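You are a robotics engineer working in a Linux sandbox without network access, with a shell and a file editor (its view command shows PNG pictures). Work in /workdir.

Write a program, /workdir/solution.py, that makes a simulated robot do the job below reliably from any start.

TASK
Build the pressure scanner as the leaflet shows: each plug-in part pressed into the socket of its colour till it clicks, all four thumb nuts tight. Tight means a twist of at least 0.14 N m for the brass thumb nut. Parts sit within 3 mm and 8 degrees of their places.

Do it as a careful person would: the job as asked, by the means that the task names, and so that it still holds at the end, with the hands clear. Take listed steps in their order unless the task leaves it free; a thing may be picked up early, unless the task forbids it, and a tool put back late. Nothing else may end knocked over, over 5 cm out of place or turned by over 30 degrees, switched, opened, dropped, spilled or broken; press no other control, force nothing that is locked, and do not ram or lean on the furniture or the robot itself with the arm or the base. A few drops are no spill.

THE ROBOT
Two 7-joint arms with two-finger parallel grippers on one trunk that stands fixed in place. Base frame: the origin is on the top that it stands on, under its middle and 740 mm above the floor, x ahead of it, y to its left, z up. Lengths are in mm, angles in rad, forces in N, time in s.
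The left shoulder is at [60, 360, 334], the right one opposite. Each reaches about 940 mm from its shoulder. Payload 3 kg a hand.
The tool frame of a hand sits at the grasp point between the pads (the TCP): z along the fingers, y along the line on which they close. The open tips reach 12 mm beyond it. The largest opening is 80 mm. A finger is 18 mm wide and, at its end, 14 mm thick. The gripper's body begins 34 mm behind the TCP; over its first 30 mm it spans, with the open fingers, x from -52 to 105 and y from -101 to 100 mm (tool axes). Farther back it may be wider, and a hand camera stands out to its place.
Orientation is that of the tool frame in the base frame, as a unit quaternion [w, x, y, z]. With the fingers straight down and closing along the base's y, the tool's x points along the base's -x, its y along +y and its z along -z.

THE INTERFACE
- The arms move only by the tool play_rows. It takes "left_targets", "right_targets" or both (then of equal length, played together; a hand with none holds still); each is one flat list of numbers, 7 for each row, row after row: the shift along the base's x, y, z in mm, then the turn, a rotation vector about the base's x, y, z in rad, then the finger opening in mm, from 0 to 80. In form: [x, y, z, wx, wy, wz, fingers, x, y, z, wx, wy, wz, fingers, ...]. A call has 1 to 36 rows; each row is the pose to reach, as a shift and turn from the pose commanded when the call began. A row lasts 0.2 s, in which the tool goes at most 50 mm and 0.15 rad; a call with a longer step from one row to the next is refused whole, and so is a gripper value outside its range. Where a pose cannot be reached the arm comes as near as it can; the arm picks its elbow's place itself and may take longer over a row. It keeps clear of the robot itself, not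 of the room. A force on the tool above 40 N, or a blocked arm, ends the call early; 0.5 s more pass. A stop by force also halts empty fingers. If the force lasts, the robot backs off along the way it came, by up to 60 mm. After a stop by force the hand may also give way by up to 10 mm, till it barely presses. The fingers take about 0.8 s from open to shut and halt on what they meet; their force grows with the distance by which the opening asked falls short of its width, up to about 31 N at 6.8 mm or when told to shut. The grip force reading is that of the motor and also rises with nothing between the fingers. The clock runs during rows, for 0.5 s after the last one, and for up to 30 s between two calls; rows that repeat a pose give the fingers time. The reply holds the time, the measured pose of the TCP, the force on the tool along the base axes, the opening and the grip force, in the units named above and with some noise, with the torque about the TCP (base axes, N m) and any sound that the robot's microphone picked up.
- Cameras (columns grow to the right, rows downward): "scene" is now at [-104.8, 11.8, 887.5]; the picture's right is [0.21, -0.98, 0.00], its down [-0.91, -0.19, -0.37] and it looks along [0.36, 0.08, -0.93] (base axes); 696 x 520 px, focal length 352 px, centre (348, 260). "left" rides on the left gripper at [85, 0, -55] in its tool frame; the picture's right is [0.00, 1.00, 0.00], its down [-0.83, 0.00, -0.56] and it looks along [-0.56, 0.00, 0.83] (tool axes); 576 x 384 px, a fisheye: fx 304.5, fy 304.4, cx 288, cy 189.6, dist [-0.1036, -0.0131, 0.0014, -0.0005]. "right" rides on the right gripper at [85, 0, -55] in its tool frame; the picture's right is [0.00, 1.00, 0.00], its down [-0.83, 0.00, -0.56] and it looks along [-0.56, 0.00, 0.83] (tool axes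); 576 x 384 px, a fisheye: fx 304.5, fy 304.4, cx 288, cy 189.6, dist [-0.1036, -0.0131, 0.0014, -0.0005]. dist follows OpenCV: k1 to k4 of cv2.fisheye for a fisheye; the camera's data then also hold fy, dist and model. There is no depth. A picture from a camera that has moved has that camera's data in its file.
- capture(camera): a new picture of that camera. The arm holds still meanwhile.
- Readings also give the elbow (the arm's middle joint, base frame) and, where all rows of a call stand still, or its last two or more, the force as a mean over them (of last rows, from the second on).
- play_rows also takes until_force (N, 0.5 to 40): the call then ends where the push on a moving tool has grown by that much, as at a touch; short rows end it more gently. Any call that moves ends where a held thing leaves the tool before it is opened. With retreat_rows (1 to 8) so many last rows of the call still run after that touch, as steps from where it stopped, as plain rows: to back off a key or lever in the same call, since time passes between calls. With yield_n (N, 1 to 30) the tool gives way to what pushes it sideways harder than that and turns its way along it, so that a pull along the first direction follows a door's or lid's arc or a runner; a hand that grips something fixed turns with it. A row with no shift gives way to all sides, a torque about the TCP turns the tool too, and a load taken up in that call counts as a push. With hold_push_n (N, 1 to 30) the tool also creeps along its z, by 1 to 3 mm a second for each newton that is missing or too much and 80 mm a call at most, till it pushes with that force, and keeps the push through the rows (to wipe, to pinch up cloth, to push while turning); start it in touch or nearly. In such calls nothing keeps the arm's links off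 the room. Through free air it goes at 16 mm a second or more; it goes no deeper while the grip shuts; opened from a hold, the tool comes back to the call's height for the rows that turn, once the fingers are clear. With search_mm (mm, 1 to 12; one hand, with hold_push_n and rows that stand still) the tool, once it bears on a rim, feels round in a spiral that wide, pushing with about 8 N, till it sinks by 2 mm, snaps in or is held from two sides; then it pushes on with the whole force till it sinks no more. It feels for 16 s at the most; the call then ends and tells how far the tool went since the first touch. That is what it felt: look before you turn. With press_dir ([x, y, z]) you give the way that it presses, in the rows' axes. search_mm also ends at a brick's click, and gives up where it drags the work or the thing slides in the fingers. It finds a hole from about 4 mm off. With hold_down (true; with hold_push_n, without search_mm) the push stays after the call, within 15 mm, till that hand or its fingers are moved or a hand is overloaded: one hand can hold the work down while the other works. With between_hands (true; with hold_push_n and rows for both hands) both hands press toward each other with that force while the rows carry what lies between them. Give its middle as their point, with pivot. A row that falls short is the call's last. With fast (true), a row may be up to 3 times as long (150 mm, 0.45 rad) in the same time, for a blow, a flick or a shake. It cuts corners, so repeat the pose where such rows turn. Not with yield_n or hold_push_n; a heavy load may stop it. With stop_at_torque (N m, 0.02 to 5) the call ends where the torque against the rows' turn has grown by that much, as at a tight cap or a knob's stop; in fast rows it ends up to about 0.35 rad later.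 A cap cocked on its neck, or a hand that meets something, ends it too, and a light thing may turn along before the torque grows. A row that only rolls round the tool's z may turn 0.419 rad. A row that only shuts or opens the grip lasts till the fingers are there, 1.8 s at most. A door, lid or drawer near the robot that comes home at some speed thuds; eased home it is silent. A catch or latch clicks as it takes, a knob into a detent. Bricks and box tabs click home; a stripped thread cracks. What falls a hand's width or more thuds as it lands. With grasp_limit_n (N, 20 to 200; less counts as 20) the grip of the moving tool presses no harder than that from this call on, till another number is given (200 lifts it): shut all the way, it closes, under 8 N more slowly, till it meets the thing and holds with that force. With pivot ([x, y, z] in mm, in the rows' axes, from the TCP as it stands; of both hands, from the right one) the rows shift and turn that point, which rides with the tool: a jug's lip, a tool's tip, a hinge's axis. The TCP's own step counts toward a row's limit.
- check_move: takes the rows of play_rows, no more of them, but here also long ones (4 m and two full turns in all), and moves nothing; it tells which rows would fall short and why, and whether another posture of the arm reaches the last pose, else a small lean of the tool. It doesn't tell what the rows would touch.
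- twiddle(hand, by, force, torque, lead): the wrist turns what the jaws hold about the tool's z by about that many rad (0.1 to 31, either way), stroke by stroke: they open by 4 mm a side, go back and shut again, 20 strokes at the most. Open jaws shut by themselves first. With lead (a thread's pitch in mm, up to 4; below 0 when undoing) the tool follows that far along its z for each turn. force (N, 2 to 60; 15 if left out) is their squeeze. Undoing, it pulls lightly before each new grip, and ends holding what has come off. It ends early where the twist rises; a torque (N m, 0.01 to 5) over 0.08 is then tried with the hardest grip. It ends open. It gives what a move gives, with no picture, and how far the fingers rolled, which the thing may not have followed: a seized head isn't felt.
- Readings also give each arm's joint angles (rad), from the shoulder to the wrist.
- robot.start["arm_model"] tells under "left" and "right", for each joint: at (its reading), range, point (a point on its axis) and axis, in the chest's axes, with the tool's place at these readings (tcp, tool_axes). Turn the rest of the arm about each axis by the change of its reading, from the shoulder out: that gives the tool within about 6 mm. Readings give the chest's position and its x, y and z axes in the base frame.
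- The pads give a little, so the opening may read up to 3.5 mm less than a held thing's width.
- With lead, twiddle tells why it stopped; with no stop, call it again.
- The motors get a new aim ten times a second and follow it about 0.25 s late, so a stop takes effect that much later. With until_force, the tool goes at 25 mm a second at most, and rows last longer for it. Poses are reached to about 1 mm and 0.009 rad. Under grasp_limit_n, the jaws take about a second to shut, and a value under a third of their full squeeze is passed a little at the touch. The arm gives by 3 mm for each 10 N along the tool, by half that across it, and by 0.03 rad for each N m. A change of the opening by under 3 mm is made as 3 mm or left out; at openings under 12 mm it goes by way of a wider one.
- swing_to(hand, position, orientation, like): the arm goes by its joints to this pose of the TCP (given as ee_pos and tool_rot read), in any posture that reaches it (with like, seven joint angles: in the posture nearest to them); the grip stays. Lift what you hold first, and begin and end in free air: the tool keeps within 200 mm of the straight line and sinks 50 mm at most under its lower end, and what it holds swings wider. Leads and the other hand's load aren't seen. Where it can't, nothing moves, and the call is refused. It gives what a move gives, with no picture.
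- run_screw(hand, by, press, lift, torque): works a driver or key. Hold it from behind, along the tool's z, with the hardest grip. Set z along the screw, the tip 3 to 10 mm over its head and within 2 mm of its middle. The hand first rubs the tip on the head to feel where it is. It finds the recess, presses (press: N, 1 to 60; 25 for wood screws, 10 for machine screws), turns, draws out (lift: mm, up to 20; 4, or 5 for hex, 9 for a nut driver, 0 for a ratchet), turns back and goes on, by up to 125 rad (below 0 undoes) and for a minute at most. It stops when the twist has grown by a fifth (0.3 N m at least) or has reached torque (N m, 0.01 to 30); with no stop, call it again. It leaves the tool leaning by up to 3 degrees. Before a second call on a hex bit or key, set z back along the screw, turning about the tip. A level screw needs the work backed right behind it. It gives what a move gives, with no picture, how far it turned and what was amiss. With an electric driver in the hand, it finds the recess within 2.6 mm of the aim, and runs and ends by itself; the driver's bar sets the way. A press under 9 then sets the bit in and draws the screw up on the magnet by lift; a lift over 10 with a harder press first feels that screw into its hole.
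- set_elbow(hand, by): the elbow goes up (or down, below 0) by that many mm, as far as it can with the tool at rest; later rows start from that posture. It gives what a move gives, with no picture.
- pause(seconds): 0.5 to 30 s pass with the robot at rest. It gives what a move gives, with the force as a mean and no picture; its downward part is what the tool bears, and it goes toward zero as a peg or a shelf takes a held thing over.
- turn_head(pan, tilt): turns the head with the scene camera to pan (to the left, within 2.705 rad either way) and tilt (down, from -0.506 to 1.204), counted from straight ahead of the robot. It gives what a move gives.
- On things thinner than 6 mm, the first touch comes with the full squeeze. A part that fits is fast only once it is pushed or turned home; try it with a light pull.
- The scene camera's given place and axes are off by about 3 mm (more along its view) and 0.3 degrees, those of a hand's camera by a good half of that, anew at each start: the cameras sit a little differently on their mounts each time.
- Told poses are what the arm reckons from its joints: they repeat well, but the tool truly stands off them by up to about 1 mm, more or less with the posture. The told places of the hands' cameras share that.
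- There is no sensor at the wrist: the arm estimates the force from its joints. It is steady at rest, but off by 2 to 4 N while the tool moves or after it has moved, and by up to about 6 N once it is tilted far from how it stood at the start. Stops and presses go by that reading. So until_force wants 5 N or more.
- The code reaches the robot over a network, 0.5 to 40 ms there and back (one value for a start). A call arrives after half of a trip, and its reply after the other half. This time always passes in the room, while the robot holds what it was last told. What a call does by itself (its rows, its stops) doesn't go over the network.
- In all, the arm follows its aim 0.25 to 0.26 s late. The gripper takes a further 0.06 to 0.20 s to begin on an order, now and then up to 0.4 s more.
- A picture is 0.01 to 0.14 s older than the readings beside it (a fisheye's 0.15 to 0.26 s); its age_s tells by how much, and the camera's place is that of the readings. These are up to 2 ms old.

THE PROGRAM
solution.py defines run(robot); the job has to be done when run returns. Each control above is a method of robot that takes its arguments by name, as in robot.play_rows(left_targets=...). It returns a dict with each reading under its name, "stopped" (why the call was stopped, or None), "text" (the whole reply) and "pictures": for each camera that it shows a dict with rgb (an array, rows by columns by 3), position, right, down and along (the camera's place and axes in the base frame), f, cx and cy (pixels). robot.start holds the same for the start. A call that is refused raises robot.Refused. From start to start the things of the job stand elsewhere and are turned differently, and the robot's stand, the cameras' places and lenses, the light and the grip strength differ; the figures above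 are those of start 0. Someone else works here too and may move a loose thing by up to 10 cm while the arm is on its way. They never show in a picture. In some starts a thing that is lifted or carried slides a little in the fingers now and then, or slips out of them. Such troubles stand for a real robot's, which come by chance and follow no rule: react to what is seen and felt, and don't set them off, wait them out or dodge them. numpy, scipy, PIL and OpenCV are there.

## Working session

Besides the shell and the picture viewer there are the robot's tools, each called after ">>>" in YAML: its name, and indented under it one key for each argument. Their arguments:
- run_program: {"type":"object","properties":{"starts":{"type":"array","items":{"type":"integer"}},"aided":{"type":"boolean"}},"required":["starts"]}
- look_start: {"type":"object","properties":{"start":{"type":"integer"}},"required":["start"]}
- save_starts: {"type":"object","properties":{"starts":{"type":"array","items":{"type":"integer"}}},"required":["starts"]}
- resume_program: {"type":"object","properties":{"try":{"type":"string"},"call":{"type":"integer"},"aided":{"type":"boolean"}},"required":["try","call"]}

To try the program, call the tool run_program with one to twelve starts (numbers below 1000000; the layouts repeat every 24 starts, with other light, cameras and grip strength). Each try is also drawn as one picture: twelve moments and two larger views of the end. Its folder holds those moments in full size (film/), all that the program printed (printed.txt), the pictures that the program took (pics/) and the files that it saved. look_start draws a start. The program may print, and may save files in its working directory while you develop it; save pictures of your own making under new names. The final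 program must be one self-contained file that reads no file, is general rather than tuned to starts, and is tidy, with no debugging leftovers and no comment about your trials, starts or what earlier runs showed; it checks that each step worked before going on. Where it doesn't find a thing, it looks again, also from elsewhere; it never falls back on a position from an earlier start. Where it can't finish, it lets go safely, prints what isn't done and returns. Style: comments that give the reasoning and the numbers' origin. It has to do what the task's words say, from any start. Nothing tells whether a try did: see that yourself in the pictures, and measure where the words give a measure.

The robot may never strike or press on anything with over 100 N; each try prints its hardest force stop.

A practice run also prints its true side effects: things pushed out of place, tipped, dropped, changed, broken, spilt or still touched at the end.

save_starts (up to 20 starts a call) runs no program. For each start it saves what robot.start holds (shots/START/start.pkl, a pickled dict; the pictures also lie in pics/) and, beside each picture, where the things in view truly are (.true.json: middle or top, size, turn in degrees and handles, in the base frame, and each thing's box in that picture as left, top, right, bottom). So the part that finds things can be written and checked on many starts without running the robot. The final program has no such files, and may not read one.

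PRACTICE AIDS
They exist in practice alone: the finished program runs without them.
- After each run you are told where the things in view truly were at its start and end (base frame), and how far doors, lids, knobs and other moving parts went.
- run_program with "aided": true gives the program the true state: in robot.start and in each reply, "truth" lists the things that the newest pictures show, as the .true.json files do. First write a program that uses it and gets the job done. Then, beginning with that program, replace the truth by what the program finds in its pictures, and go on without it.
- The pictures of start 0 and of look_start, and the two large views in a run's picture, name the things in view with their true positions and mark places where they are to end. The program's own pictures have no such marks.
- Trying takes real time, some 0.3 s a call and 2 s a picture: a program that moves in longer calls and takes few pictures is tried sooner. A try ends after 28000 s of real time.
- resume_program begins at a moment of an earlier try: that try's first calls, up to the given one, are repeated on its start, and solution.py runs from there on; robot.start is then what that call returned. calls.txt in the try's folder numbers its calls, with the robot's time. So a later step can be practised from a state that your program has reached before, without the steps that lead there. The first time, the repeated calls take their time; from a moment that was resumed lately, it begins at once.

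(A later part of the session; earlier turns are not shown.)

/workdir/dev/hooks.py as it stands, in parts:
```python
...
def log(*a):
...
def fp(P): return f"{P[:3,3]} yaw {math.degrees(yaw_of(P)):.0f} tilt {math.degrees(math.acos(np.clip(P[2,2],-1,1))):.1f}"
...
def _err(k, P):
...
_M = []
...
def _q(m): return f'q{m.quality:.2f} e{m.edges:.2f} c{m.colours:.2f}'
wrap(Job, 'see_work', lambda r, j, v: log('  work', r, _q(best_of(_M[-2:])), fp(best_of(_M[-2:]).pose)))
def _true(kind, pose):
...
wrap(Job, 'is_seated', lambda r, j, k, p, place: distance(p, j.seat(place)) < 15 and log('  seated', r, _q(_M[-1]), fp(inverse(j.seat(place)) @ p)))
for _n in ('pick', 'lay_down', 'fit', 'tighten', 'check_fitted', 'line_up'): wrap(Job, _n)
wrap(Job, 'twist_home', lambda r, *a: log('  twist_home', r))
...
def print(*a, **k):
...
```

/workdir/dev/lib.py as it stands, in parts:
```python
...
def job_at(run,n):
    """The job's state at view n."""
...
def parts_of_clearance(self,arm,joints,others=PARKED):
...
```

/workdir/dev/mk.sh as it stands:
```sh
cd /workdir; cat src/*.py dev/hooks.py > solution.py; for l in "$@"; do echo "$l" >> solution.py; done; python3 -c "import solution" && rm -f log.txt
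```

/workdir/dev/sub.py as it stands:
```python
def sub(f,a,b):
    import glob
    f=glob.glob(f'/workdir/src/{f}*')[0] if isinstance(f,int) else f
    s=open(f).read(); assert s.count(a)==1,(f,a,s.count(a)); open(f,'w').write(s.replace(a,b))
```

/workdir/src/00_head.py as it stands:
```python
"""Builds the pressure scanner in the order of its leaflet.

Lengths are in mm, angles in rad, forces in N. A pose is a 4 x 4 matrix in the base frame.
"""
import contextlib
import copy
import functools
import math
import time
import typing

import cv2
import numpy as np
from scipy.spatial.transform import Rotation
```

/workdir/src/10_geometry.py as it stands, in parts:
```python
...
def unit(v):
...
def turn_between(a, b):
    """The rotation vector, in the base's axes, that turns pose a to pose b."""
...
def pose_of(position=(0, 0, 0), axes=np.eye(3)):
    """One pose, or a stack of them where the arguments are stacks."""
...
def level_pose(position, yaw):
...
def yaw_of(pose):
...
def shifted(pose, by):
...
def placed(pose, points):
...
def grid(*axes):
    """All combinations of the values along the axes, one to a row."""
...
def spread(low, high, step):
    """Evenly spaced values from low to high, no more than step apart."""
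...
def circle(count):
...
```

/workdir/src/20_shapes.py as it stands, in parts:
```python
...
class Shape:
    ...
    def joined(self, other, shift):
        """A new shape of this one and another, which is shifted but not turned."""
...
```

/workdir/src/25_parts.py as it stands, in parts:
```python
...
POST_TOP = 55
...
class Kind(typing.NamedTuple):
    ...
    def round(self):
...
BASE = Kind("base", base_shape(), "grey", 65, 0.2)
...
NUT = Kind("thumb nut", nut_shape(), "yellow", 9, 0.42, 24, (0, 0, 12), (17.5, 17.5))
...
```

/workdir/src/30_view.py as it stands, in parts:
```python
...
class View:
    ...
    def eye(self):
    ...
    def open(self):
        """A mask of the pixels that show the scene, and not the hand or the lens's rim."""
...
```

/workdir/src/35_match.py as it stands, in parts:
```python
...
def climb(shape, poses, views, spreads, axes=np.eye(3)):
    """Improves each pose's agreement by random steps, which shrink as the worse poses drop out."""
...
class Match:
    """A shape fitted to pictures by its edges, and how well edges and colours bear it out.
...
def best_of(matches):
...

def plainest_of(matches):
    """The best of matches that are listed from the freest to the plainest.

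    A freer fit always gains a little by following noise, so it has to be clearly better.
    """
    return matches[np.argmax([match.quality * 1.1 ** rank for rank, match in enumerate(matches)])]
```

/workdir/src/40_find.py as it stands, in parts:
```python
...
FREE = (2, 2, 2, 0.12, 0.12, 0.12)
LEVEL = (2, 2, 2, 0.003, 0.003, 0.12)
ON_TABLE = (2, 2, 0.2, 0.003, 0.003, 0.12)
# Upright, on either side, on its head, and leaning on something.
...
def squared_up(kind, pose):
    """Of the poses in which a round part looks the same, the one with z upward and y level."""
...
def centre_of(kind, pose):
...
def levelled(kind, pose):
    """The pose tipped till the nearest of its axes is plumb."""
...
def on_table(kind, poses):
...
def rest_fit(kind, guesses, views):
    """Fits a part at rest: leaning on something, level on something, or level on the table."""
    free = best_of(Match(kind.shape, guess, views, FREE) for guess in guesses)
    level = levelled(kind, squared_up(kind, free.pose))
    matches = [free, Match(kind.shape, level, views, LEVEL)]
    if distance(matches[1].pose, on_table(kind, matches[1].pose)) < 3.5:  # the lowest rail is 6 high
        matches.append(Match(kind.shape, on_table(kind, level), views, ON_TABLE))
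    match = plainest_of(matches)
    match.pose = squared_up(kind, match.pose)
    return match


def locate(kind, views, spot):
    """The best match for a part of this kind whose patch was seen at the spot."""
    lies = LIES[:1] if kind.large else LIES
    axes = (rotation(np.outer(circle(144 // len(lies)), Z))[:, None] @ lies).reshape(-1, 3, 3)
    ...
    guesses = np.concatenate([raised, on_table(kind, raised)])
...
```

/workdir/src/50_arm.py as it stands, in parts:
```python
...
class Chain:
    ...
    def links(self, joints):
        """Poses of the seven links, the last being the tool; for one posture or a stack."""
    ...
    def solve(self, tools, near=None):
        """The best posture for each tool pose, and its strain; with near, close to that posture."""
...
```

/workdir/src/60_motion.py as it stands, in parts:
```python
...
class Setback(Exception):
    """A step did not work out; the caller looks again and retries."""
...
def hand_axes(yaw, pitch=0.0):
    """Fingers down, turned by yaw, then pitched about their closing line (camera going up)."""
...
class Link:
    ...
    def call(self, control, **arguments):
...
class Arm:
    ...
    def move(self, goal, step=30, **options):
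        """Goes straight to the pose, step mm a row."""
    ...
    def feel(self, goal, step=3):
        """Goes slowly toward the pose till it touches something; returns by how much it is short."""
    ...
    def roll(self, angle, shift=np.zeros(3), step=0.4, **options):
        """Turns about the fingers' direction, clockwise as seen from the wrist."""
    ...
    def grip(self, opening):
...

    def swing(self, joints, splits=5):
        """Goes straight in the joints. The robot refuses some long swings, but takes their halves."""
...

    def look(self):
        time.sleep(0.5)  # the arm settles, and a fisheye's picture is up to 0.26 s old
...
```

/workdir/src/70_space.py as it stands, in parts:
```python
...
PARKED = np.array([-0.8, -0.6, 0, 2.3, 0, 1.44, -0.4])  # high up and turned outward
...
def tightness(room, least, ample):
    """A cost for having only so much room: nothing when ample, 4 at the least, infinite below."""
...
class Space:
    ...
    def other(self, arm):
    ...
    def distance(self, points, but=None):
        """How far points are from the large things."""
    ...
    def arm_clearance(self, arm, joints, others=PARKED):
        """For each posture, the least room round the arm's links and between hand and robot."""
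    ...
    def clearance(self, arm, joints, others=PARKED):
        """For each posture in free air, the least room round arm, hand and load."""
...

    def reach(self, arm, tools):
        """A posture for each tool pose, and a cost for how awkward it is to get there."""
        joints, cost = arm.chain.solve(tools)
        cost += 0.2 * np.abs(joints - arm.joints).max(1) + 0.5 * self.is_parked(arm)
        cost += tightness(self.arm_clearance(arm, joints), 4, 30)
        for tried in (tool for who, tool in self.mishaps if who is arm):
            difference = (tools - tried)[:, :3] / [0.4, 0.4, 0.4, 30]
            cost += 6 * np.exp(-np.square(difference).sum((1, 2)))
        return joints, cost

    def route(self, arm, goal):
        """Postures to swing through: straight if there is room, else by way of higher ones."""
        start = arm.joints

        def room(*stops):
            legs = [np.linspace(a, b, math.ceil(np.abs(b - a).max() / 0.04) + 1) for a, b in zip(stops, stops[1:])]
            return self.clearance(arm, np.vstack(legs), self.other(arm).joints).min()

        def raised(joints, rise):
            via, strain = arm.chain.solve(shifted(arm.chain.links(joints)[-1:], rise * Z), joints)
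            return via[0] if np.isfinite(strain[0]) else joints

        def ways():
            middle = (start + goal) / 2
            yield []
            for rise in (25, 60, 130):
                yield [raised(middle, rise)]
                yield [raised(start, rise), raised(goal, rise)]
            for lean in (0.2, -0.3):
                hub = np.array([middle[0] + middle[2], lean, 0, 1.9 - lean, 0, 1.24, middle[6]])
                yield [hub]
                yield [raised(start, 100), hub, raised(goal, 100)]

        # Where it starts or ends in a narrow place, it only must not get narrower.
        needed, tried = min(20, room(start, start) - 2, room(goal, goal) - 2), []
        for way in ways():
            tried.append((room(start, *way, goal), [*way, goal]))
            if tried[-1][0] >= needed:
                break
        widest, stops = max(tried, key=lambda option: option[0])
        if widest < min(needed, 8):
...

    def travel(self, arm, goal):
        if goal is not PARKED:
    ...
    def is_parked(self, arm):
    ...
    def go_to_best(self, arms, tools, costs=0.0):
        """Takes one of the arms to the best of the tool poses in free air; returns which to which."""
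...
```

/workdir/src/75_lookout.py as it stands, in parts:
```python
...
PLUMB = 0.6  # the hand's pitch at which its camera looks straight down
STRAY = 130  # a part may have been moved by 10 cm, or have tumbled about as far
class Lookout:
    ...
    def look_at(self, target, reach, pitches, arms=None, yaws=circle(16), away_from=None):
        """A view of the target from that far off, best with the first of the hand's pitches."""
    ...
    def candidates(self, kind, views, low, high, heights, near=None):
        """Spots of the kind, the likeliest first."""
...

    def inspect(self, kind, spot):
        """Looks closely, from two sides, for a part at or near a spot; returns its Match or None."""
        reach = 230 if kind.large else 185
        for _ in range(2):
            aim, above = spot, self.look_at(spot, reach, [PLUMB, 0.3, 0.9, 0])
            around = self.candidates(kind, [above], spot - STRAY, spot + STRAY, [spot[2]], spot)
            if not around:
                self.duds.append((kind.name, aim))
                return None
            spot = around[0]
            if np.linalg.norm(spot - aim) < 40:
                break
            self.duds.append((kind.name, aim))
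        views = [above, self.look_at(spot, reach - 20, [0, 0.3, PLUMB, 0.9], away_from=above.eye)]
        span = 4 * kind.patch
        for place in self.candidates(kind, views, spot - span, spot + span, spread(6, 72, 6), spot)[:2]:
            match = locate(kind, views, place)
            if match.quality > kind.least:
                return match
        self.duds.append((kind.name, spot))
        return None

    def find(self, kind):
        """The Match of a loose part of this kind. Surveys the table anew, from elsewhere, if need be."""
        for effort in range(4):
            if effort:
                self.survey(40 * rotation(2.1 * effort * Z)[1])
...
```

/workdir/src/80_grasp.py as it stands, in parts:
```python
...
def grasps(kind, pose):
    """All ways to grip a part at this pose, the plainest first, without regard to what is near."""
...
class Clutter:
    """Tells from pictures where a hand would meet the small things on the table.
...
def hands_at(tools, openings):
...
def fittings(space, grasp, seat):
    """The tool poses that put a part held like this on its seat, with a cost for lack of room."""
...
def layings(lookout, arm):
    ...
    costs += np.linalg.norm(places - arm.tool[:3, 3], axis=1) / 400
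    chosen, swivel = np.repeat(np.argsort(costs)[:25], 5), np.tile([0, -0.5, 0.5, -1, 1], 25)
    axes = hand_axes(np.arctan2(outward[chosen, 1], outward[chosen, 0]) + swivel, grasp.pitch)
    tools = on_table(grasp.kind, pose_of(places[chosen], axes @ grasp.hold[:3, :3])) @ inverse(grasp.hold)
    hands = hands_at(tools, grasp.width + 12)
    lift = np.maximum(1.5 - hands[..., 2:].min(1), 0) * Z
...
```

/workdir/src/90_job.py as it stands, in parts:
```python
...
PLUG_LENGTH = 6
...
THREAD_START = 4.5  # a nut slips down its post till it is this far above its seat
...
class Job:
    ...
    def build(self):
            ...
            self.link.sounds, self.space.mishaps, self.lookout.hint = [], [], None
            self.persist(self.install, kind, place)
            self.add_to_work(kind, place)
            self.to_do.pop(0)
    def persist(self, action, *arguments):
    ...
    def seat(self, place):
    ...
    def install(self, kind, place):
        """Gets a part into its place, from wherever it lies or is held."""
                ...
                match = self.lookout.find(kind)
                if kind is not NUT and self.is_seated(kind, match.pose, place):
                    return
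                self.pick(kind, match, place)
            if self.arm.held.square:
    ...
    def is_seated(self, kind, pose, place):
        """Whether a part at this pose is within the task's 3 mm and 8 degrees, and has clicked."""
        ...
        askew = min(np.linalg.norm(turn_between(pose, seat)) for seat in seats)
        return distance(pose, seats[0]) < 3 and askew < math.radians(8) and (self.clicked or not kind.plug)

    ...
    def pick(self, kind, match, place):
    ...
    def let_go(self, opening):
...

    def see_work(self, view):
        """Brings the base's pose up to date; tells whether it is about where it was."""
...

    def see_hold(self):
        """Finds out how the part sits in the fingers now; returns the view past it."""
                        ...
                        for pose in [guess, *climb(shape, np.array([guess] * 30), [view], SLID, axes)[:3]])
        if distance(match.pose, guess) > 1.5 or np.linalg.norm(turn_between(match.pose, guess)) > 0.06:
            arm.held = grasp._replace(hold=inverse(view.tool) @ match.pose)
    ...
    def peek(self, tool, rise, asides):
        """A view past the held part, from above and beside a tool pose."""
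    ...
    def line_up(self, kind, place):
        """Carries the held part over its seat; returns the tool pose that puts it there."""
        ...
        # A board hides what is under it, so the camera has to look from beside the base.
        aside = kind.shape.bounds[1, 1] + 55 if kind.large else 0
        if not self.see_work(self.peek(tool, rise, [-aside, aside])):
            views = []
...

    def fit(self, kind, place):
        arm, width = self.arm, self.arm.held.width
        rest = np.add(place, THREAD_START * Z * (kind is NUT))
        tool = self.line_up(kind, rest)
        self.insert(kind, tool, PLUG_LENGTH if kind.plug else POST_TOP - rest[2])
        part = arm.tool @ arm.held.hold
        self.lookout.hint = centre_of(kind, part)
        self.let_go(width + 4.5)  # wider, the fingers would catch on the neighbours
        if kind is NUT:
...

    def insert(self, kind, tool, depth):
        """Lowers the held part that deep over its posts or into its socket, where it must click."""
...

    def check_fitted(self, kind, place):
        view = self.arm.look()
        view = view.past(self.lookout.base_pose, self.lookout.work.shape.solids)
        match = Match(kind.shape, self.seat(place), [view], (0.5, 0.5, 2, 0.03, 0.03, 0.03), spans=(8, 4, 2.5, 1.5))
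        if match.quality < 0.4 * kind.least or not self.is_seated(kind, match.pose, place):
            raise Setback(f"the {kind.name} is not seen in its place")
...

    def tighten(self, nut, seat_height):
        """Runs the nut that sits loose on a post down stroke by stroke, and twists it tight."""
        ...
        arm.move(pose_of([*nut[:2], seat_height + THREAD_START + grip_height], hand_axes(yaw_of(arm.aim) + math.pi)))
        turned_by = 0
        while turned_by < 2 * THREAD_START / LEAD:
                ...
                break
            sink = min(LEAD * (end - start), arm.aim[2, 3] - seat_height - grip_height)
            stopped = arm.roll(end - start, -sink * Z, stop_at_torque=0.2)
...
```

```bash
cd /workdir && cat > /tmp/p.py <<'E'
exec(open('/workdir/dev/lib.py').read())
r='026_6'; j=job_at(r,14); sp=j.space; R,L=sp.arms; j.link.readings["right_joint angles"]=PARKED; j.link.readings["left_finger_gap"]=26
T=pose_of([99.7,74.1,69.5],hand_axes(np.radians([81.,171,261,351])))
for a in (R,L):
    q,c=sp.reach(a,T); print(q,c,sp.arm_clearance(a,q))
try: st=sp.route(L,q[0]); print(st)
except Setback: pass
via=L.chain.solve(shifted(L.chain.links(PARKED)[-1:],60*Z),PARKED)[0][0]
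Q=np.linspace(via,q[0],17)[8:]; parts_of_clearance(sp,L,Q); P=L.chain.links(Q)[:,-1]; print(np.hstack([P[:,:3,3],P[:,:3,2]]),sp.clearance(L,Q))
j=job_at(r,15); sp=j.space; R,L=sp.arms; print(L.joints)
Q=np.linspace(L.joints,PARKED,12); parts_of_clearance(sp,L,Q); print(sp.clearance(L,Q))
E
python3 /tmp/p.py
```

```text
[[ 1.31  0.25  0.15  2.6  -0.12  0.3   0.16]
 [ 1.29  0.25  0.16  2.6  -0.14  0.3  -1.41]
 [ 1.27  0.25  0.18  2.6  -0.15  0.3  -2.96]
 [ 1.33  0.25  0.13  2.6  -0.11  0.3   1.71]] [inf inf inf inf] [-17.49 -16.64 -15.61 -18.53]
[[-0.33  0.46  1.38  2.92 -1.32  0.47 -2.54]
 [-0.32  0.46  1.38  2.92 -1.32  0.47 -0.98]
 [-0.32  0.45  1.38  2.92 -1.31  0.46  0.59]
 [ 0.    0.    0.    2.81  0.    0.   -3.7 ]] [4.72 8.07 5.63  inf] [31.91  5.46 16.45 56.97]
[array([-0.79, -0.57, -0.  ,  2.12, -0.  ,  1.59, -0.4 ]), array([-0.33,  0.46,  1.38,  2.92, -1.32,  0.47, -2.54]), array([-0.33,  0.46,  1.38,  2.92, -1.32,  0.47, -2.54])]
things [ 48.  38.  49.  38.  45.  98. 123. 168.  45.] [ 2  2  1  1  0 19 19 19 13]
floor [231. 196. 166. 143. 127. 118. 116. 121. 132.] [19 19 19 19 19 19 19 19 19]
bb [220. 207. 181. 156. 132. 110.  89.  69.  50.] [ 0 13 13 13 13 13 13 13 13]
hb [227. 226. 226. 203. 178. 155.  81.  18.  32.] [92 92 92 20 20  3 69 21 24]
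bo [411. 415. 419. 383. 331. 290. 265. 257. 266.] [10 10 10 23 23 23 23 23 23]
ho [627. 588. 511. 440. 374. 321. 297. 296. 266.] [4 3 3 3 0 0 0 8 8]
hs [224. 217. 214. 213. 211. 204. 198. 191. 169.] [91  5  5  5  4  4  4  4  3]
ht [118.  73.  53.  43.  30.  39.  62.  92.  91.] [  3   0  21  69  24 156 106  74  81]
[[467.39 394.09 195.43  -0.14   0.58  -0.8 ]
 [454.45 343.28 159.09  -0.06   0.58  -0.81]
 [431.14 291.06 126.59   0.01   0.56  -0.83]
 [397.13 239.5   99.13   0.08   0.5   -0.86]
 [352.7  190.96  77.86   0.12   0.42  -0.9 ]
 [298.79 147.88  63.77   0.14   0.32  -0.94]
 [237.05 112.68  57.56   0.13   0.21  -0.97]
 [169.75  87.52  59.53   0.08   0.1   -0.99]
 [ 99.7   74.1   69.5    0.     0.    -1.  ]] [47.8  37.63 48.78 33.05 26.98 14.52 11.01 16.27 29.5 ]
[1.   0.12 0.24 2.6  0.28 0.99 0.24]
things [57. 77. 77. 78. 82. 56. 42. 69. 48. 74. 54. 51.] [10  0  3  3  3  4  5  5  6  6  7  8]
floor [143. 174. 207. 241. 277. 313. 350. 387. 424. 444. 437. 429.] [19 19 19 19 19 19 19 19 19  0  0  0]
bb [ 81. 155. 218. 219. 218. 215. 212. 208. 204. 200. 195. 184.] [13 12 12  0  0  0  0  0  0  0  0  3]
hb [ 32. 104. 183. 212. 220. 228. 238. 249. 261. 273. 287. 301.] [106  44  44   8   9   9   9   9   9   9   9   9]
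bo [166. 191. 239. 304. 377. 412. 413. 410. 403. 391. 376. 359.] [23 20 20 20 20 10 10 10 10 10 10 10]
ho [187. 196. 244. 309. 377. 449. 524. 595. 661. 711. 740. 759.] [ 2  2  2 43 44 44 44 44 44  2  2  2]
hs [212. 213. 215. 218. 222. 227. 233. 240. 247. 256. 259. 261.] [8 8 8 8 8 8 8 8 8 9 8 9]
ht [ 90. 103.  96. 120. 134. 130. 160. 157. 138. 123. 152. 195.] [104  18 192 192  18  19  20  69  72 192 196 142]
[32.07 77.29 77.47 78.   82.41 55.91 41.99 68.6  47.98 74.2  53.73 51.32]
```

```bash
cd /workdir && cat >> dev/sub.py <<'E'
def between(f,a,b,new):
    """Replaces from the start of a up to the start of b (or the end)."""
    import glob
    f=glob.glob(f'/workdir/src/{f}*')[0] if isinstance(f,int) else f
    s=open(f).read(); assert s.count(a)==1,(f,a,s.count(a)); i=s.index(a); k=s.index(b,i+1) if b else len(s); open(f,'w').write(s[:i]+new+s[k:])
E
cat > /tmp/e.py <<'E'
exec(open('/workdir/dev/sub.py').read())
sub('/workdir/src/00_head.py',"import functools\n","import functools\nimport heapq\n")
between(70,"    def reach(","    def travel(",'''    def reach(self, arm, tools):
        """A posture for each tool pose, and a cost for how awkward it is to get there."""
        joints, strain = arm.chain.solve(tools)
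        cost = strain + tightness(self.arm_clearance(arm, joints), 4, 30)
        # Where the easiest posture is cramped, the elbow may swing aside.
        cramped = np.flatnonzero(cost > strain + 0.5)
        others = arm.chain.postures(tools[cramped], joints[cramped, 6:] + [-0.8, -0.5, -0.25, 0.25, 0.5, 0.8])
        costs = arm.chain.strain(others)
        usable = costs < cost[cramped, None]
        costs[usable] += tightness(self.arm_clearance(arm, others[usable]), 4, 30)
        for index, postures, options in zip(cramped, others, costs):
            if options.min() < cost[index]:
                joints[index], cost[index] = postures[options.argmin()], options.min()
        cost += 0.2 * np.abs(joints - arm.joints).max(1) + self.is_parked(arm)
        for tried in (tool for who, tool in self.mishaps if who is arm):
            difference = (tools - tried)[:, :3] / [0.4, 0.4, 0.4, 30]
            cost += 6 * np.exp(-np.square(difference).sum((1, 2)))
        return joints, cost

    def route(self, arm, goal):
        """Postures to swing through: the shortest roomy way by some stops above its two ends."""
        stops, others = [arm.joints, goal], self.other(arm).joints
        for end in stops[:2]:
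            tools = shifted(arm.chain.links(end)[-1], grid([0, 120, -100], [0], [60, 170]))
            postures, strain = arm.chain.solve(tools, end)
            stops += [*postures[np.isfinite(strain)], [end[0] + end[2], -0.1, 0, 2, 0, 1.24, end[6]]]
        stops = np.array(stops)
        rooms = self.clearance(arm, stops, others)

        def narrowness(a, b):
            leg = np.linspace(stops[a], stops[b], math.ceil(np.abs(stops[b] - stops[a]).max() / 0.04) + 2)
            # Where a leg starts or ends in a narrow place, it only must not get narrower.
            ample = min(25, *(rooms[end] for end in (a, b) if end < 2), 25)
            return float(tightness(self.clearance(arm, leg, others).min(), min(8, ample - 3), ample))

        # A* search, which judges a leg's narrowness only when its turn comes.
        queue, reached = [(0, 0, True, [0])], set()
        while queue:
            outlook, cost, judged, way = heapq.heappop(queue)
            if way[-1] in reached or cost == np.inf:
                continue
            if not judged:
                extra = narrowness(*way[-2:])
                heapq.heappush(queue, (outlook + extra, cost + extra, True, way))
            elif way[-1] == 1:
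                return stops[way[1:]]
            else:
                reached.add(way[-1])
                for index, stop in enumerate(stops):
                    onward = cost + np.abs(stop - stops[way[-1]]).max() + 0.3 * (index != 1)
                    heapq.heappush(queue, (onward + np.abs(stop - goal).max(), onward, False, [*way, index]))
        raise Setback("there is no free way for the arm")

''')
sub(70,"ample = min(25, *(rooms[end] for end in (a, b) if end < 2), 25)","ample = min([25] + [rooms[end] for end in (a, b) if end < 2])")
sub(70,"rooms = self.clearance(arm, stops, others)","rooms = self.clearance(arm, stops[:2], others)")
between(60,"    def swing(","    def look(",'''    def swing(self, joints):
        """Goes straight in the joints; in halves or by rows where the robot refuses the whole."""
        goal = self.chain.links(joints)[-1]
        orientation = np.roll(Rotation.from_matrix(goal[:3, :3]).as_quat(), 1)
        try:
            stopped = self.link.call("swing_to", hand=self.side, position=goal[:3, 3].tolist(),
                                     orientation=orientation.tolist(), like=joints.tolist())
        except self.link.robot.Refused:
            if distance(goal, self.aim) > 80 or np.linalg.norm(turn_between(goal, self.aim)) > 1:
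                return self.swing((self.joints + joints) / 2) or self.swing(joints)
            return self.move(goal, step=15) or (distance(goal, self.tool) > 5 and "it fell short") or None
        self.aim = self.tool if stopped else goal
        return stopped

''')
sub(40,"ON_TABLE = (2, 2, 0.2, 0.003, 0.003, 0.12)","ON_TABLE = (2, 2, 0.06, 0.002, 0.002, 0.12)")
between(40,"    free = best_of(Match(kind.shape, guess, views, FREE)","def locate",'''    match = best_of(Match(kind.shape, guess, views, FREE) for guess in guesses)
    leaning = squared_up(kind, match.pose)
    level = levelled(kind, leaning)
    lean = np.linalg.norm(turn_between(leaning, level)) * kind.patch
    if centre_of(kind, level)[2] < centre_of(kind, on_table(kind, level))[2] + 3.5:  # the lowest rail is 6 high
        plain = Match(kind.shape, on_table(kind, level), views, ON_TABLE)
    else:
        plain = Match(kind.shape, level, views, LEVEL)
    # A free fit always gains a little by following noise, so it has to be clearly better.
    if lean < 1.3 or match.quality < 1.15 * plain.quality:
        match = plain
    match.pose = squared_up(kind, match.pose)
    return match


''')
between(35,"\n\ndef plainest_of",None,"")
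between(75,"    def inspect(","    def find(",'''    def inspect(self, kind, spot):
        """Looks closely, from two sides, for a part at or near a spot; returns its Match or None."""
        reach = 230 if kind.large else 185
        # A part on the work does not stand out against its like there, so it is sought right at the spot.
        on_work = [spot] * bool(self.space.distance(spot[None], kind.name)[0] < 15 and spot is self.hint)
        for _ in range(2):
            aim, above = spot, self.look_at(spot, reach, [PLUMB, 0.3, 0.9, 0])
            around = on_work + self.candidates(kind, [above], spot - STRAY, spot + STRAY, [spot[2]], spot)
            if not around:
                self.duds.append((kind.name, aim))
                return None
            spot = around[0]
            if np.linalg.norm(spot - aim) < 40:
                break
            self.duds.append((kind.name, aim))
        views = [above, self.look_at(spot, reach - 20, [0, 0.3, PLUMB, 0.9], away_from=above.eye)]
        span = 4 * kind.patch
        for place in on_work + self.candidates(kind, views, spot - span, spot + span, spread(6, 72, 6), spot)[:2]:
            match = locate(kind, views, place)
            core = placed(match.pose, np.add([kind.pinch], (4.5, 0, -3)))  # inside it, clear of any bore
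            if match.quality > kind.least and self.space.distance(core, kind.name)[0] > 0.5:
                return match
        self.duds.append((kind.name, spot))
        return None

''')
sub(80,'''    chosen, swivel = np.repeat(np.argsort(costs)[:25], 5), np.tile([0, -0.5, 0.5, -1, 1], 25)
''','''    chosen, swivel = np.repeat(np.argsort(costs)[:20], 12), np.tile(circle(12), 20)
''')
between(80,"    hands = hands_at(tools, grasp.width + 12)",None,'''    # If it stays lying, its head should point toward the arm, which has to lean that way to take it.
    away = 1 + (tools[:, :3, :3] @ grasp.hold[:3, 2] * unit(outward[chosen])).sum(1)
    hands = hands_at(tools, grasp.width + 12)
    lift = np.maximum(1.5 - hands[..., 2:].min(1), 0) * Z
    return shifted(tools, lift), costs[chosen] + 3 * away + Clutter(views, []).cost(hands + lift[:, None])
''')
between(90,"            self.persist(self.install, kind, place)","            self.add_to_work","            self.persist(self.screw_on if kind is NUT else self.install, kind, place)\n")
between(90,"                if kind is not NUT and self.is_seated","                self.pick(",'''                if distance(match.pose, self.seat(place)) < 20:
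                    self.see_work(match.views[-1], self.lookout.work.shape.joined(kind.shape, place))
                    if self.is_seated(kind, match.pose, place):
                        return
''')
sub(90,'''        return distance(pose, seats[0]) < 3 and askew''','''        off = pose[:3, 3] - seats[0, :3, 3]
        off[2] = max(off[2], 0) if kind is NUT else off[2]  # it may be farther down its thread
        return np.linalg.norm(off) < 3 and askew''')
between(90,"    def see_work(","    def see_hold(",'''    def see_work(self, view, shape):
        """Brings the base's pose up to date by the shape that it has now; tells whether that worked."""
        work, guess = self.lookout.work, self.lookout.base_pose
        guesses = [guess, *climb(shape, np.array([guess] * 10), [view], (3, 3, 0, 0, 0, 0.04))[:2]]
        match = best_of(Match(shape, guess, [view], ON_TABLE, spans=(6, 4, 2.5, 1.5, 1.5)) for guess in guesses)
        if match.quality > work.least:
            self.space.things[BASE.name] = work.shape, level_pose(match.pose[:3, 3] * [1, 1, 0], yaw_of(match.pose))
        return match.quality > work.least

''')
sub(90,"+ 55 if kind.large else 0","+ 70 if kind.large else 0")
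sub(90,"self.see_work(self.peek(tool, rise, [-aside, aside]))","self.see_work(self.peek(tool, rise, [-aside, aside]), self.lookout.work.shape)")
between(90,"    def fit(","    def insert(",'''    def fit(self, kind, place):
        arm = self.arm
        self.insert(kind, self.line_up(kind, place), PLUG_LENGTH if kind.plug else POST_TOP - place[2])
        self.lookout.hint = centre_of(kind, arm.tool @ arm.held.hold)
        self.let_go(arm.held.width + 4.5)  # wider, the fingers would catch on the neighbours
        self.check_fitted(kind, place)

''')
between(90,"    def check_fitted(","        match = Match(kind.shape, self.seat(place)",'''    def check_fitted(self, kind, place):
        """Draws the hand up off a part and makes sure that it stays in its place."""
        self.arm.move(shifted(self.arm.aim, 40 * Z), step=15)
        view = self.arm.look()
''')
between(90,"    def tighten(","        turned_by = 0",'''    def screw_on(self, kind, place):
        """Sets a nut on its post, if it is not there yet, and tightens it."""
        loose = np.add(place, THREAD_START * Z)
        self.install(kind, loose)
        grasp = grasps(kind, np.eye(4))[0]
        tools, costs = fittings(self.space, grasp, self.seat(loose))
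        self.arm, index = self.space.go_to_best(self.space.arms, shifted(tools, 40 * Z), costs)
        self.arm.grip(grasp.width + 7)
        if not self.see_work(self.arm.look(), self.lookout.work.shape.joined(kind.shape, loose)):
            raise Setback("the base is no longer where it was")
        if self.arm.feel(fittings(self.space, grasp, self.seat(loose))[0][index], step=5) > 2:
            raise Setback("the fingers did not get down round the thumb nut")
        self.tighten(grasp.width)
        self.check_fitted(kind, place)

    def tighten(self, width):
        """Runs the nut between the fingers down its post stroke by stroke, and twists it tight."""
        arm, lowest = self.arm, self.arm.aim[2, 3] - THREAD_START
''')
sub(90,"arm.aim[2, 3] - seat_height - grip_height)","arm.aim[2, 3] - lowest)")
sub(90,"> 1.5 or np.linalg.norm(turn_between(match.pose, guess)) > 0.06:","> 100:")
h='/workdir/dev/hooks.py'
sub(h,"lambda r, j, v: log('  work', r, _q(best_of(_M[-2:])), fp(best_of(_M[-2:]).pose))","lambda r, j, v, s: log('  work', r, _q(best_of(_M[-3:])), fp(best_of(_M[-3:]).pose), _err(BASE, best_of(_M[-3:]).pose))")
sub(h,"'line_up'):","'line_up', 'screw_on'):")
E
python3 /tmp/e.py; cat > /tmp/p.py <<'E'
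exec(open('/workdir/dev/lib.py').read())
r='026_6'; j=job_at(r,14); sp=j.space; R,L=sp.arms; j.link.readings["right_joint angles"]=PARKED; j.link.readings["left_finger_gap"]=26
T=pose_of([99.7,74.1,69.5],hand_axes(np.radians([81.,171,261,351])))
for a in (R,L):
    q,c=sp.reach(a,T); print(q,c,sp.arm_clearance(a,q))
    for k in np.flatnonzero(c<99):
        t=time.time()
        try: st=sp.route(a,q[k]); print(a.chain.links(st)[:,-1,:3,3].round().tolist(),time.time()-t)
        except Setback as e: print(e,time.time()-t)
print(sp.reach(R,pose_of([[400,-200,100]],hand_axes(np.array([0.])))))
print(grasps(NUT,np.eye(4))[0][1:])
E
python3 /tmp/p.py
```

```text
[[ 0.47  0.43  0.87  2.54 -0.83  0.45  0.66]
 [ 0.85  0.3   0.54  2.58 -0.48  0.34 -1.16]
 [ 0.44  0.45  0.89  2.54 -0.86  0.46 -2.46]
 [ 1.33  0.25  0.13  2.6  -0.11  0.3   1.71]] [2.15 5.29 3.46  inf] [ 31.91   5.46  16.45 -18.53]
[[100.0, 74.0, 70.0]] 0.03385734558105469
[[100.0, 74.0, 70.0]] 0.040981292724609375
[[100.0, 74.0, 70.0]] 0.05001974105834961
[[-0.33  0.46  1.38  2.92 -1.32  0.47 -2.54]
 [-0.32  0.46  1.38  2.92 -1.32  0.47 -0.98]
 [-0.32  0.45  1.38  2.92 -1.31  0.46  0.59]
 [ 0.    0.    0.    2.81  0.    0.   -3.7 ]] [5.22 8.57 6.13  inf] [31.91  5.46 16.45 56.97]
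[[218.0, 625.0, 638.0], [100.0, 74.0, 69.0]] 0.5076858997344971
[[100.0, 74.0, 69.0]] 0.03868889808654785
[[438.0, 625.0, 528.0], [100.0, 74.0, 69.0]] 0.1562025547027588
(array([[ 0.37,  0.03,  0.07,  2.8 , -0.01,  0.31,  0.44]]), array([1.68]))
(array([[-1.,  0.,  0.,  0.],
       [ 0.,  1.,  0.,  0.],
       [ 0.,  0., -1., 18.],
       [ 0.,  0.,  0.,  1.]]), 17.5, np.float64(25.5), np.float64(0.0), True, np.float64(0.0))
```

```bash
cd /workdir && sh dev/mk.sh "ATTEMPTS=4"
```

```text
(no output)
```

>>> run_program:
  starts: [5,1,2,6,19,13]
  aided: true

```text
start 5: the program ran to its end; ended at 374 s after 238 calls; force stops 0; side effects: none; picture: runs/027_start5/film.png
truly, at the start (base frame, mm): scanner base middle [344.0, -33.0, 28.0], turned 30.0 degrees; sensor board middle [155.0, 126.0, 16.0], turned -4.0 degrees; logger board middle [440.0, 234.0, 6.0], turned -26.0 degrees; steel spacer middle [189.0, -160.0, 10.0], turned 43.0 degrees; steel spacer middle [85.0, -220.0, 10.0], turned 25.0 degrees; steel spacer middle [206.0, -384.0, 10.0], turned 112.0 degrees; steel spacer middle [37.0, -111.0, 10.0], turned 5.0 degrees; red pressure sensor middle [170.0, -119.0, 12.0], turned -3.0 degrees; yellow pressure sensor middle [385.0, -393.0, 12.0], turned 145.0 degrees; blue pressure sensor middle [395.0, -142.0, 12.0], turned -82.0 degrees; white pressure sensor middle [386.0, -458.0, 12.0], turned -163.0 degrees; controller module middle [284.0, -466.0, 8.0], turned 67.0 degrees; terminal block middle [425.0, -350.0, 10.0], turned -56.0 degrees; brass thumb nut middle [159.0, -233.0, 6.0], turned -94.0 degrees; brass thumb nut middle [394.0, -190.0, 6.0], turned 43.0 degrees; brass thumb nut middle [415.0, -279.0, 6.0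], turned 171.0 degrees
truly, at the end (base frame, mm): scanner base middle [345.0, -33.0, 28.0], turned 30.0 degrees; sensor board middle [345.0, -34.0, 29.0], turned 30.0 degrees; logger board middle [440.0, 234.0, 6.0], turned -26.0 degrees; steel spacer middle [270.0, -30.0, 33.0], turned 57.0 degrees; steel spacer middle [85.0, -220.0, 10.0], turned 25.0 degrees; steel spacer middle [175.0, -1.0, 10.0], turned -48.0 degrees; steel spacer middle [37.0, -111.0, 10.0], turned 5.0 degrees; red pressure sensor middle [319.0, -86.0, 37.0], turned 31.0 degrees; yellow pressure sensor middle [347.0, -70.0, 37.0], turned -149.0 degrees; blue pressure sensor middle [375.0, -54.0, 37.0], turned -149.0 degrees; white pressure sensor middle [402.0, -38.0, 37.0], turned -151.0 degrees; controller module middle [284.0, -466.0, 8.0], turned 67.0 degrees; terminal block middle [425.0, -350.0, 10.0], turned -56.0 degrees; brass thumb nut middle [159.0, -233.0, 6.0], turned -94.0 degrees; brass thumb nut middle [394.0, -190.0, 6.0], turned 43.0 degrees; brass thumb nut middle [415.0, -279.0, 6.0], turned 171.0 degrees
Trying again: the white sensor is no longer where it was.
Trying again: there is no free way for the arm.
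Trying again: the red sensor is not seen in its place.
Trying again: the base is no longer where it was.
Trying again: the spacer is not seen in its place.
Trying again: the base is no longer where it was.
Stopped, as there were too many setbacks. Not done: spacer, spacer, spacer, spacer, logger board, thumb nut, thumb nut, thumb nut, thumb nut, terminal block, controller.

start 1: the program ran to its end; ended at 173 s after 107 calls; force stops 0; side effects: none; picture: runs/027_start1/film.png
truly, at the start (base frame, mm): scanner base middle [300.0, -80.0, 28.0], turned -90.0 degrees; sensor board middle [150.0, 168.0, 8.0], turned 116.0 degrees; logger board middle [454.0, 215.0, 6.0], turned -89.0 degrees; steel spacer middle [334.0, -181.0, 10.0], turned 55.0 degrees; steel spacer middle [406.0, -111.0, 10.0], turned 121.0 degrees; steel spacer middle [395.0, -444.0, 10.0], turned -155.0 degrees; yellow pressure sensor middle [78.0, -230.0, 12.0], turned -24.0 degrees; blue pressure sensor middle [254.0, 22.0, 12.0], turned -84.0 degrees; white pressure sensor middle [421.0, -151.0, 12.0], turned -166.0 degrees; controller module middle [418.0, -261.0, 8.0], turned 32.0 degrees; terminal block middle [34.0, -175.0, 10.0], turned 89.0 degrees; brass thumb nut middle [187.0, -159.0, 6.0], turned 92.0 degrees; brass thumb nut middle [95.0, 1.0, 6.0], turned -155.0 degrees; brass thumb nut middle [178.0, -223.0, 6.0], turned -172.0 degrees; brass thumb nut middle [410.0, -192.0, 6.0], turned -9.0 degrees; leaflet middle [584.0, -122.0, 133.0], turned -82.0 degrees
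truly, at the end (base frame, mm): scanner base middle [300.0, -80.0, 28.0], turned -90.0 degrees; sensor board middle [299.0, -79.0, 29.0], turned -90.0 degrees; logger board middle [454.0, 215.0, 6.0], turned -89.0 degrees; steel spacer middle [334.0, -181.0, 10.0], turned 55.0 degrees; steel spacer middle [406.0, -111.0, 10.0], turned 121.0 degrees; steel spacer middle [395.0, -444.0, 10.0], turned -155.0 degrees; yellow pressure sensor middle [78.0, -230.0, 12.0], turned -24.0 degrees; blue pressure sensor middle [267.0, -95.0, 37.0], turned -90.0 degrees; white pressure sensor middle [267.0, -127.0, 37.0], turned -90.0 degrees; controller module middle [418.0, -261.0, 8.0], turned 32.0 degrees; terminal block middle [34.0, -175.0, 10.0], turned 89.0 degrees; brass thumb nut middle [187.0, -159.0, 6.0], turned 92.0 degrees; brass thumb nut middle [95.0, 1.0, 6.0], turned -155.0 degrees; brass thumb nut middle [178.0, -223.0, 6.0], turned -172.0 degrees; brass thumb nut middle [410.0, -192.0, 6.0], turned -9.0 degrees; tail fin middle [285.0, 563.0, 40.0], turned -90.0 degrees
Trying again: no hand can get at the yellow sensor.
Stopped, as there were too many setbacks. Not done: yellow sensor, red sensor, spacer, spacer, spacer, spacer, logger board, thumb nut, thumb nut, thumb nut, thumb nut, terminal block, controller.

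start 2: the program ran to its end; ended at 160 s after 79 calls; force stops 0; side effects: sc lower is still touched; picture: runs/027_start2/film.png
truly, at the start (base frame, mm): scanner base middle [280.0, -84.0, 28.0], turned -90.0 degrees; sensor board middle [141.0, 153.0, 15.0], turned 27.0 degrees; logger board middle [375.0, 170.0, 20.0], turned -91.0 degrees; steel spacer middle [103.0, 24.0, 10.0], turned 107.0 degrees; steel spacer middle [293.0, -402.0, 10.0], turned -28.0 degrees; steel spacer middle [178.0, -51.0, 10.0], turned -179.0 degrees; steel spacer middle [100.0, -144.0, 10.0], turned 180.0 degrees; red pressure sensor middle [309.0, -368.0, 9.0], turned -45.0 degrees; yellow pressure sensor middle [373.0, -448.0, 12.0], turned -171.0 degrees; blue pressure sensor middle [374.0, 49.0, 12.0], turned -100.0 degrees; white pressure sensor middle [367.0, -155.0, 12.0], turned -138.0 degrees; controller module middle [424.0, -261.0, 8.0], turned -73.0 degrees; terminal block middle [320.0, -219.0, 8.0], turned 165.0 degrees; brass thumb nut middle [313.0, 139.0, 6.0], turned -77.0 degrees; brass thumb nut middle [155.0, -167.0, 6.0], turned -76.0 degrees; brass thumb nut middle [153.0, -265.0, 6.0], turned 60.0 degrees
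truly, at the end (base frame, mm): scanner base middle [255.0, -76.0, 28.0], turned -70.0 degrees; sensor board middle [318.0, -622.0, 457.0], turned 157.0 degrees; logger board middle [375.0, 170.0, 20.0], turned -91.0 degrees; steel spacer middle [103.0, 24.0, 10.0], turned 107.0 degrees; steel spacer middle [293.0, -402.0, 10.0], turned -28.0 degrees; steel spacer middle [178.0, -51.0, 10.0], turned -179.0 degrees; steel spacer middle [100.0, -144.0, 10.0], turned 180.0 degrees; red pressure sensor middle [309.0, -368.0, 9.0], turned -45.0 degrees; yellow pressure sensor middle [373.0, -448.0, 12.0], turned -171.0 degrees; blue pressure sensor middle [374.0, 49.0, 12.0], turned -100.0 degrees; white pressure sensor middle [367.0, -155.0, 12.0], turned -138.0 degrees; controller module middle [424.0, -261.0, 8.0], turned -73.0 degrees; terminal block middle [320.0, -219.0, 8.0], turned 165.0 degrees; brass thumb nut middle [313.0, 139.0, 6.0], turned -77.0 degrees; brass thumb nut middle [155.0, -167.0, 6.0], turned -76.0 degrees; brass thumb nut middle [153.0, -265.0, 6.0], turned 60.0 degrees
Trying again: the sensor board is no longer where it was.
Trying again: the sensor board did not go home.
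Trying again: the base is no longer where it was.
Stopped, as there were too many setbacks. Not done: sensor board, white sensor, blue sensor, yellow sensor, red sensor, spacer, spacer, spacer, spacer, logger board, thumb nut, thumb nut, thumb nut, thumb nut, terminal block, controller.
Trying again: something lies where the sensor board was to be laid.

start 6: the program ran to its end; ended at 141 s after 89 calls; force stops 0; side effects: none; picture: runs/027_start6/film.png
truly, at the start (base frame, mm): scanner base middle [370.0, 48.0, 28.0], turned -94.0 degrees; sensor board middle [242.0, 228.0, 22.0], turned -97.0 degrees; logger board middle [370.0, 269.0, 20.0], turned -96.0 degrees; steel spacer middle [283.0, 60.0, 10.0], turned -56.0 degrees; steel spacer middle [368.0, -225.0, 6.0], turned -84.0 degrees; steel spacer middle [147.0, -242.0, 10.0], turned -159.0 degrees; steel spacer middle [207.0, -65.0, 10.0], turned 79.0 degrees; red pressure sensor middle [176.0, 54.0, 12.0], turned 84.0 degrees; yellow pressure sensor middle [63.0, -113.0, 12.0], turned 31.0 degrees; blue pressure sensor middle [288.0, -80.0, 12.0], turned 47.0 degrees; white pressure sensor middle [100.0, 73.0, 12.0], turned -99.0 degrees; controller module middle [510.0, -324.0, 8.0], turned 22.0 degrees; terminal block middle [436.0, -268.0, 10.0], turned 30.0 degrees; brass thumb nut middle [201.0, 18.0, 6.0], turned 8.0 degrees; brass thumb nut middle [273.0, -31.0, 6.0], turned -25.0 degrees; brass thumb nut middle [175.0, 188.0, 6.0], turned 84.0 degrees
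truly, at the end (base frame, mm): scanner base middle [370.0, 48.0, 28.0], turned -94.0 degrees; sensor board middle [369.0, 48.0, 29.0], turned -94.0 degrees; logger board middle [370.0, 269.0, 20.0], turned -96.0 degrees; steel spacer middle [283.0, 60.0, 10.0], turned -56.0 degrees; steel spacer middle [368.0, -225.0, 6.0], turned -84.0 degrees; steel spacer middle [147.0, -242.0, 10.0], turned -159.0 degrees; steel spacer middle [207.0, -65.0, 10.0], turned 79.0 degrees; red pressure sensor middle [176.0, 54.0, 12.0], turned 84.0 degrees; yellow pressure sensor middle [63.0, -113.0, 12.0], turned 31.0 degrees; blue pressure sensor middle [288.0, -80.0, 12.0], turned 47.0 degrees; white pressure sensor middle [425.0, -151.0, 12.0], turned -120.0 degrees; controller module middle [510.0, -324.0, 8.0], turned 22.0 degrees; terminal block middle [436.0, -268.0, 10.0], turned 30.0 degrees; brass thumb nut middle [201.0, 18.0, 6.0], turned 8.0 degrees; brass thumb nut middle [273.0, -31.0, 6.0], turned -25.0 degrees; brass thumb nut middle [175.0, 188.0, 6.0], turned 84.0 degrees
Trying again: the base is no longer where it was.
Stopped, as there were too many setbacks. Not done: white sensor, blue sensor, yellow sensor, red sensor, spacer, spacer, spacer, spacer, logger board, thumb nut, thumb nut, thumb nut, thumb nut, terminal block, controller.

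start 19: the program ran to its end; ended at 351 s after 216 calls; force stops 0; side effects: none; picture: runs/027_start19/film.png
truly, at the start (base frame, mm): scanner base middle [288.0, 34.0, 28.0], turned -91.0 degrees; sensor board middle [255.0, 213.0, 22.0], turned 96.0 degrees; logger board middle [372.0, 203.0, 20.0], turned 79.0 degrees; steel spacer middle [414.0, -57.0, 10.0], turned -115.0 degrees; steel spacer middle [190.0, 36.0, 10.0], turned -154.0 degrees; steel spacer middle [436.0, -115.0, 10.0], turned -54.0 degrees; steel spacer middle [172.0, -180.0, 10.0], turned 8.0 degrees; red pressure sensor middle [354.0, -295.0, 12.0], turned -139.0 degrees; yellow pressure sensor middle [447.0, 1.0, 12.0], turned 107.0 degrees; blue pressure sensor middle [164.0, 93.0, 12.0], turned 136.0 degrees; white pressure sensor middle [66.0, -97.0, 12.0], turned 133.0 degrees; controller module middle [378.0, -387.0, 8.0], turned 78.0 degrees; terminal block middle [421.0, -340.0, 10.0], turned -177.0 degrees; brass thumb nut middle [100.0, 150.0, 6.0], turned 92.0 degrees; brass thumb nut middle [349.0, 315.0, 6.0], turned 72.0 degrees; brass thumb nut middle [477.0, -275.0, 6.0], turned 87.0 degrees
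truly, at the end (base frame, mm): scanner base middle [287.0, 35.0, 28.0], turned -92.0 degrees; sensor board middle [286.0, 34.0, 29.0], turned -92.0 degrees; logger board middle [372.0, 203.0, 20.0], turned 79.0 degrees; steel spacer middle [414.0, -57.0, 10.0], turned -115.0 degrees; steel spacer middle [190.0, 36.0, 10.0], turned -154.0 degrees; steel spacer middle [436.0, -115.0, 10.0], turned -54.0 degrees; steel spacer middle [475.0, 350.0, 10.0], turned 20.0 degrees; red pressure sensor middle [256.0, 83.0, 37.0], turned -93.0 degrees; yellow pressure sensor middle [255.0, 51.0, 37.0], turned 88.0 degrees; blue pressure sensor middle [254.0, 19.0, 37.0], turned 88.0 degrees; white pressure sensor middle [253.0, -13.0, 37.0], turned -91.0 degrees; controller module middle [378.0, -387.0, 8.0], turned 78.0 degrees; terminal block middle [421.0, -340.0, 10.0], turned -177.0 degrees; brass thumb nut middle [100.0, 150.0, 6.0], turned 92.0 degrees; brass thumb nut middle [349.0, 315.0, 6.0], turned 72.0 degrees; brass thumb nut middle [477.0, -275.0, 6.0], turned 87.0 degrees
Trying again: the base is no longer where it was.
Stopped, as there were too many setbacks. Not done: spacer, spacer, spacer, spacer, logger board, thumb nut, thumb nut, thumb nut, thumb nut, terminal block, controller.

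start 13: the program ran to its end; ended at 346 s after 210 calls; force stops 0; side effects: none; picture: runs/027_start13/film.png
truly, at the start (base frame, mm): scanner base middle [332.0, 165.0, 28.0], turned 21.0 degrees; sensor board middle [116.0, 170.0, 8.0], turned -177.0 degrees; logger board middle [313.0, 381.0, 20.0], turned -71.0 degrees; steel spacer middle [329.0, 33.0, 10.0], turned 37.0 degrees; steel spacer middle [159.0, 1.0, 10.0], turned 44.0 degrees; steel spacer middle [85.0, -71.0, 10.0], turned 180.0 degrees; steel spacer middle [386.0, -188.0, 10.0], turned 3.0 degrees; red pressure sensor middle [104.0, 40.0, 12.0], turned -126.0 degrees; yellow pressure sensor middle [177.0, -82.0, 12.0], turned -55.0 degrees; blue pressure sensor middle [130.0, -100.0, 12.0], turned -104.0 degrees; white pressure sensor middle [276.0, -260.0, 12.0], turned 45.0 degrees; controller module middle [481.0, -96.0, 8.0], turned 163.0 degrees; terminal block middle [206.0, 56.0, 10.0], turned 178.0 degrees; brass thumb nut middle [194.0, 261.0, 6.0], turned 168.0 degrees; brass thumb nut middle [374.0, -36.0, 6.0], turned -148.0 degrees; brass thumb nut middle [309.0, -176.0, 6.0], turned -31.0 degrees
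truly, at the end (base frame, mm): scanner base middle [331.0, 162.0, 28.0], turned 24.0 degrees; sensor board middle [332.0, 162.0, 29.0], turned 24.0 degrees; logger board middle [313.0, 381.0, 20.0], turned -71.0 degrees; steel spacer middle [475.0, -199.0, 10.0], turned 28.0 degrees; steel spacer middle [159.0, 1.0, 10.0], turned 44.0 degrees; steel spacer middle [85.0, -71.0, 10.0], turned 180.0 degrees; steel spacer middle [259.0, 174.0, 33.0], turned 27.0 degrees; red pressure sensor middle [301.0, 114.0, 37.0], turned -156.0 degrees; yellow pressure sensor middle [330.0, 126.0, 37.0], turned 23.0 degrees; blue pressure sensor middle [360.0, 139.0, 37.0], turned 24.0 degrees; white pressure sensor middle [389.0, 152.0, 37.0], turned 24.0 degrees; controller module middle [481.0, -96.0, 8.0], turned 163.0 degrees; terminal block middle [206.0, 56.0, 10.0], turned 178.0 degrees; brass thumb nut middle [194.0, 261.0, 6.0], turned 168.0 degrees; brass thumb nut middle [374.0, -36.0, 6.0], turned -148.0 degrees; brass thumb nut middle [309.0, -176.0, 6.0], turned -31.0 degrees
Trying again: the red sensor is not seen in its place.
Trying again: the spacer is not seen in its place.
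Trying again: the spacer did not go home.
Stopped, as there were too many setbacks. Not done: spacer, spacer, spacer, spacer, logger board, thumb nut, thumb nut, thumb nut, thumb nut, terminal block, controller.
```

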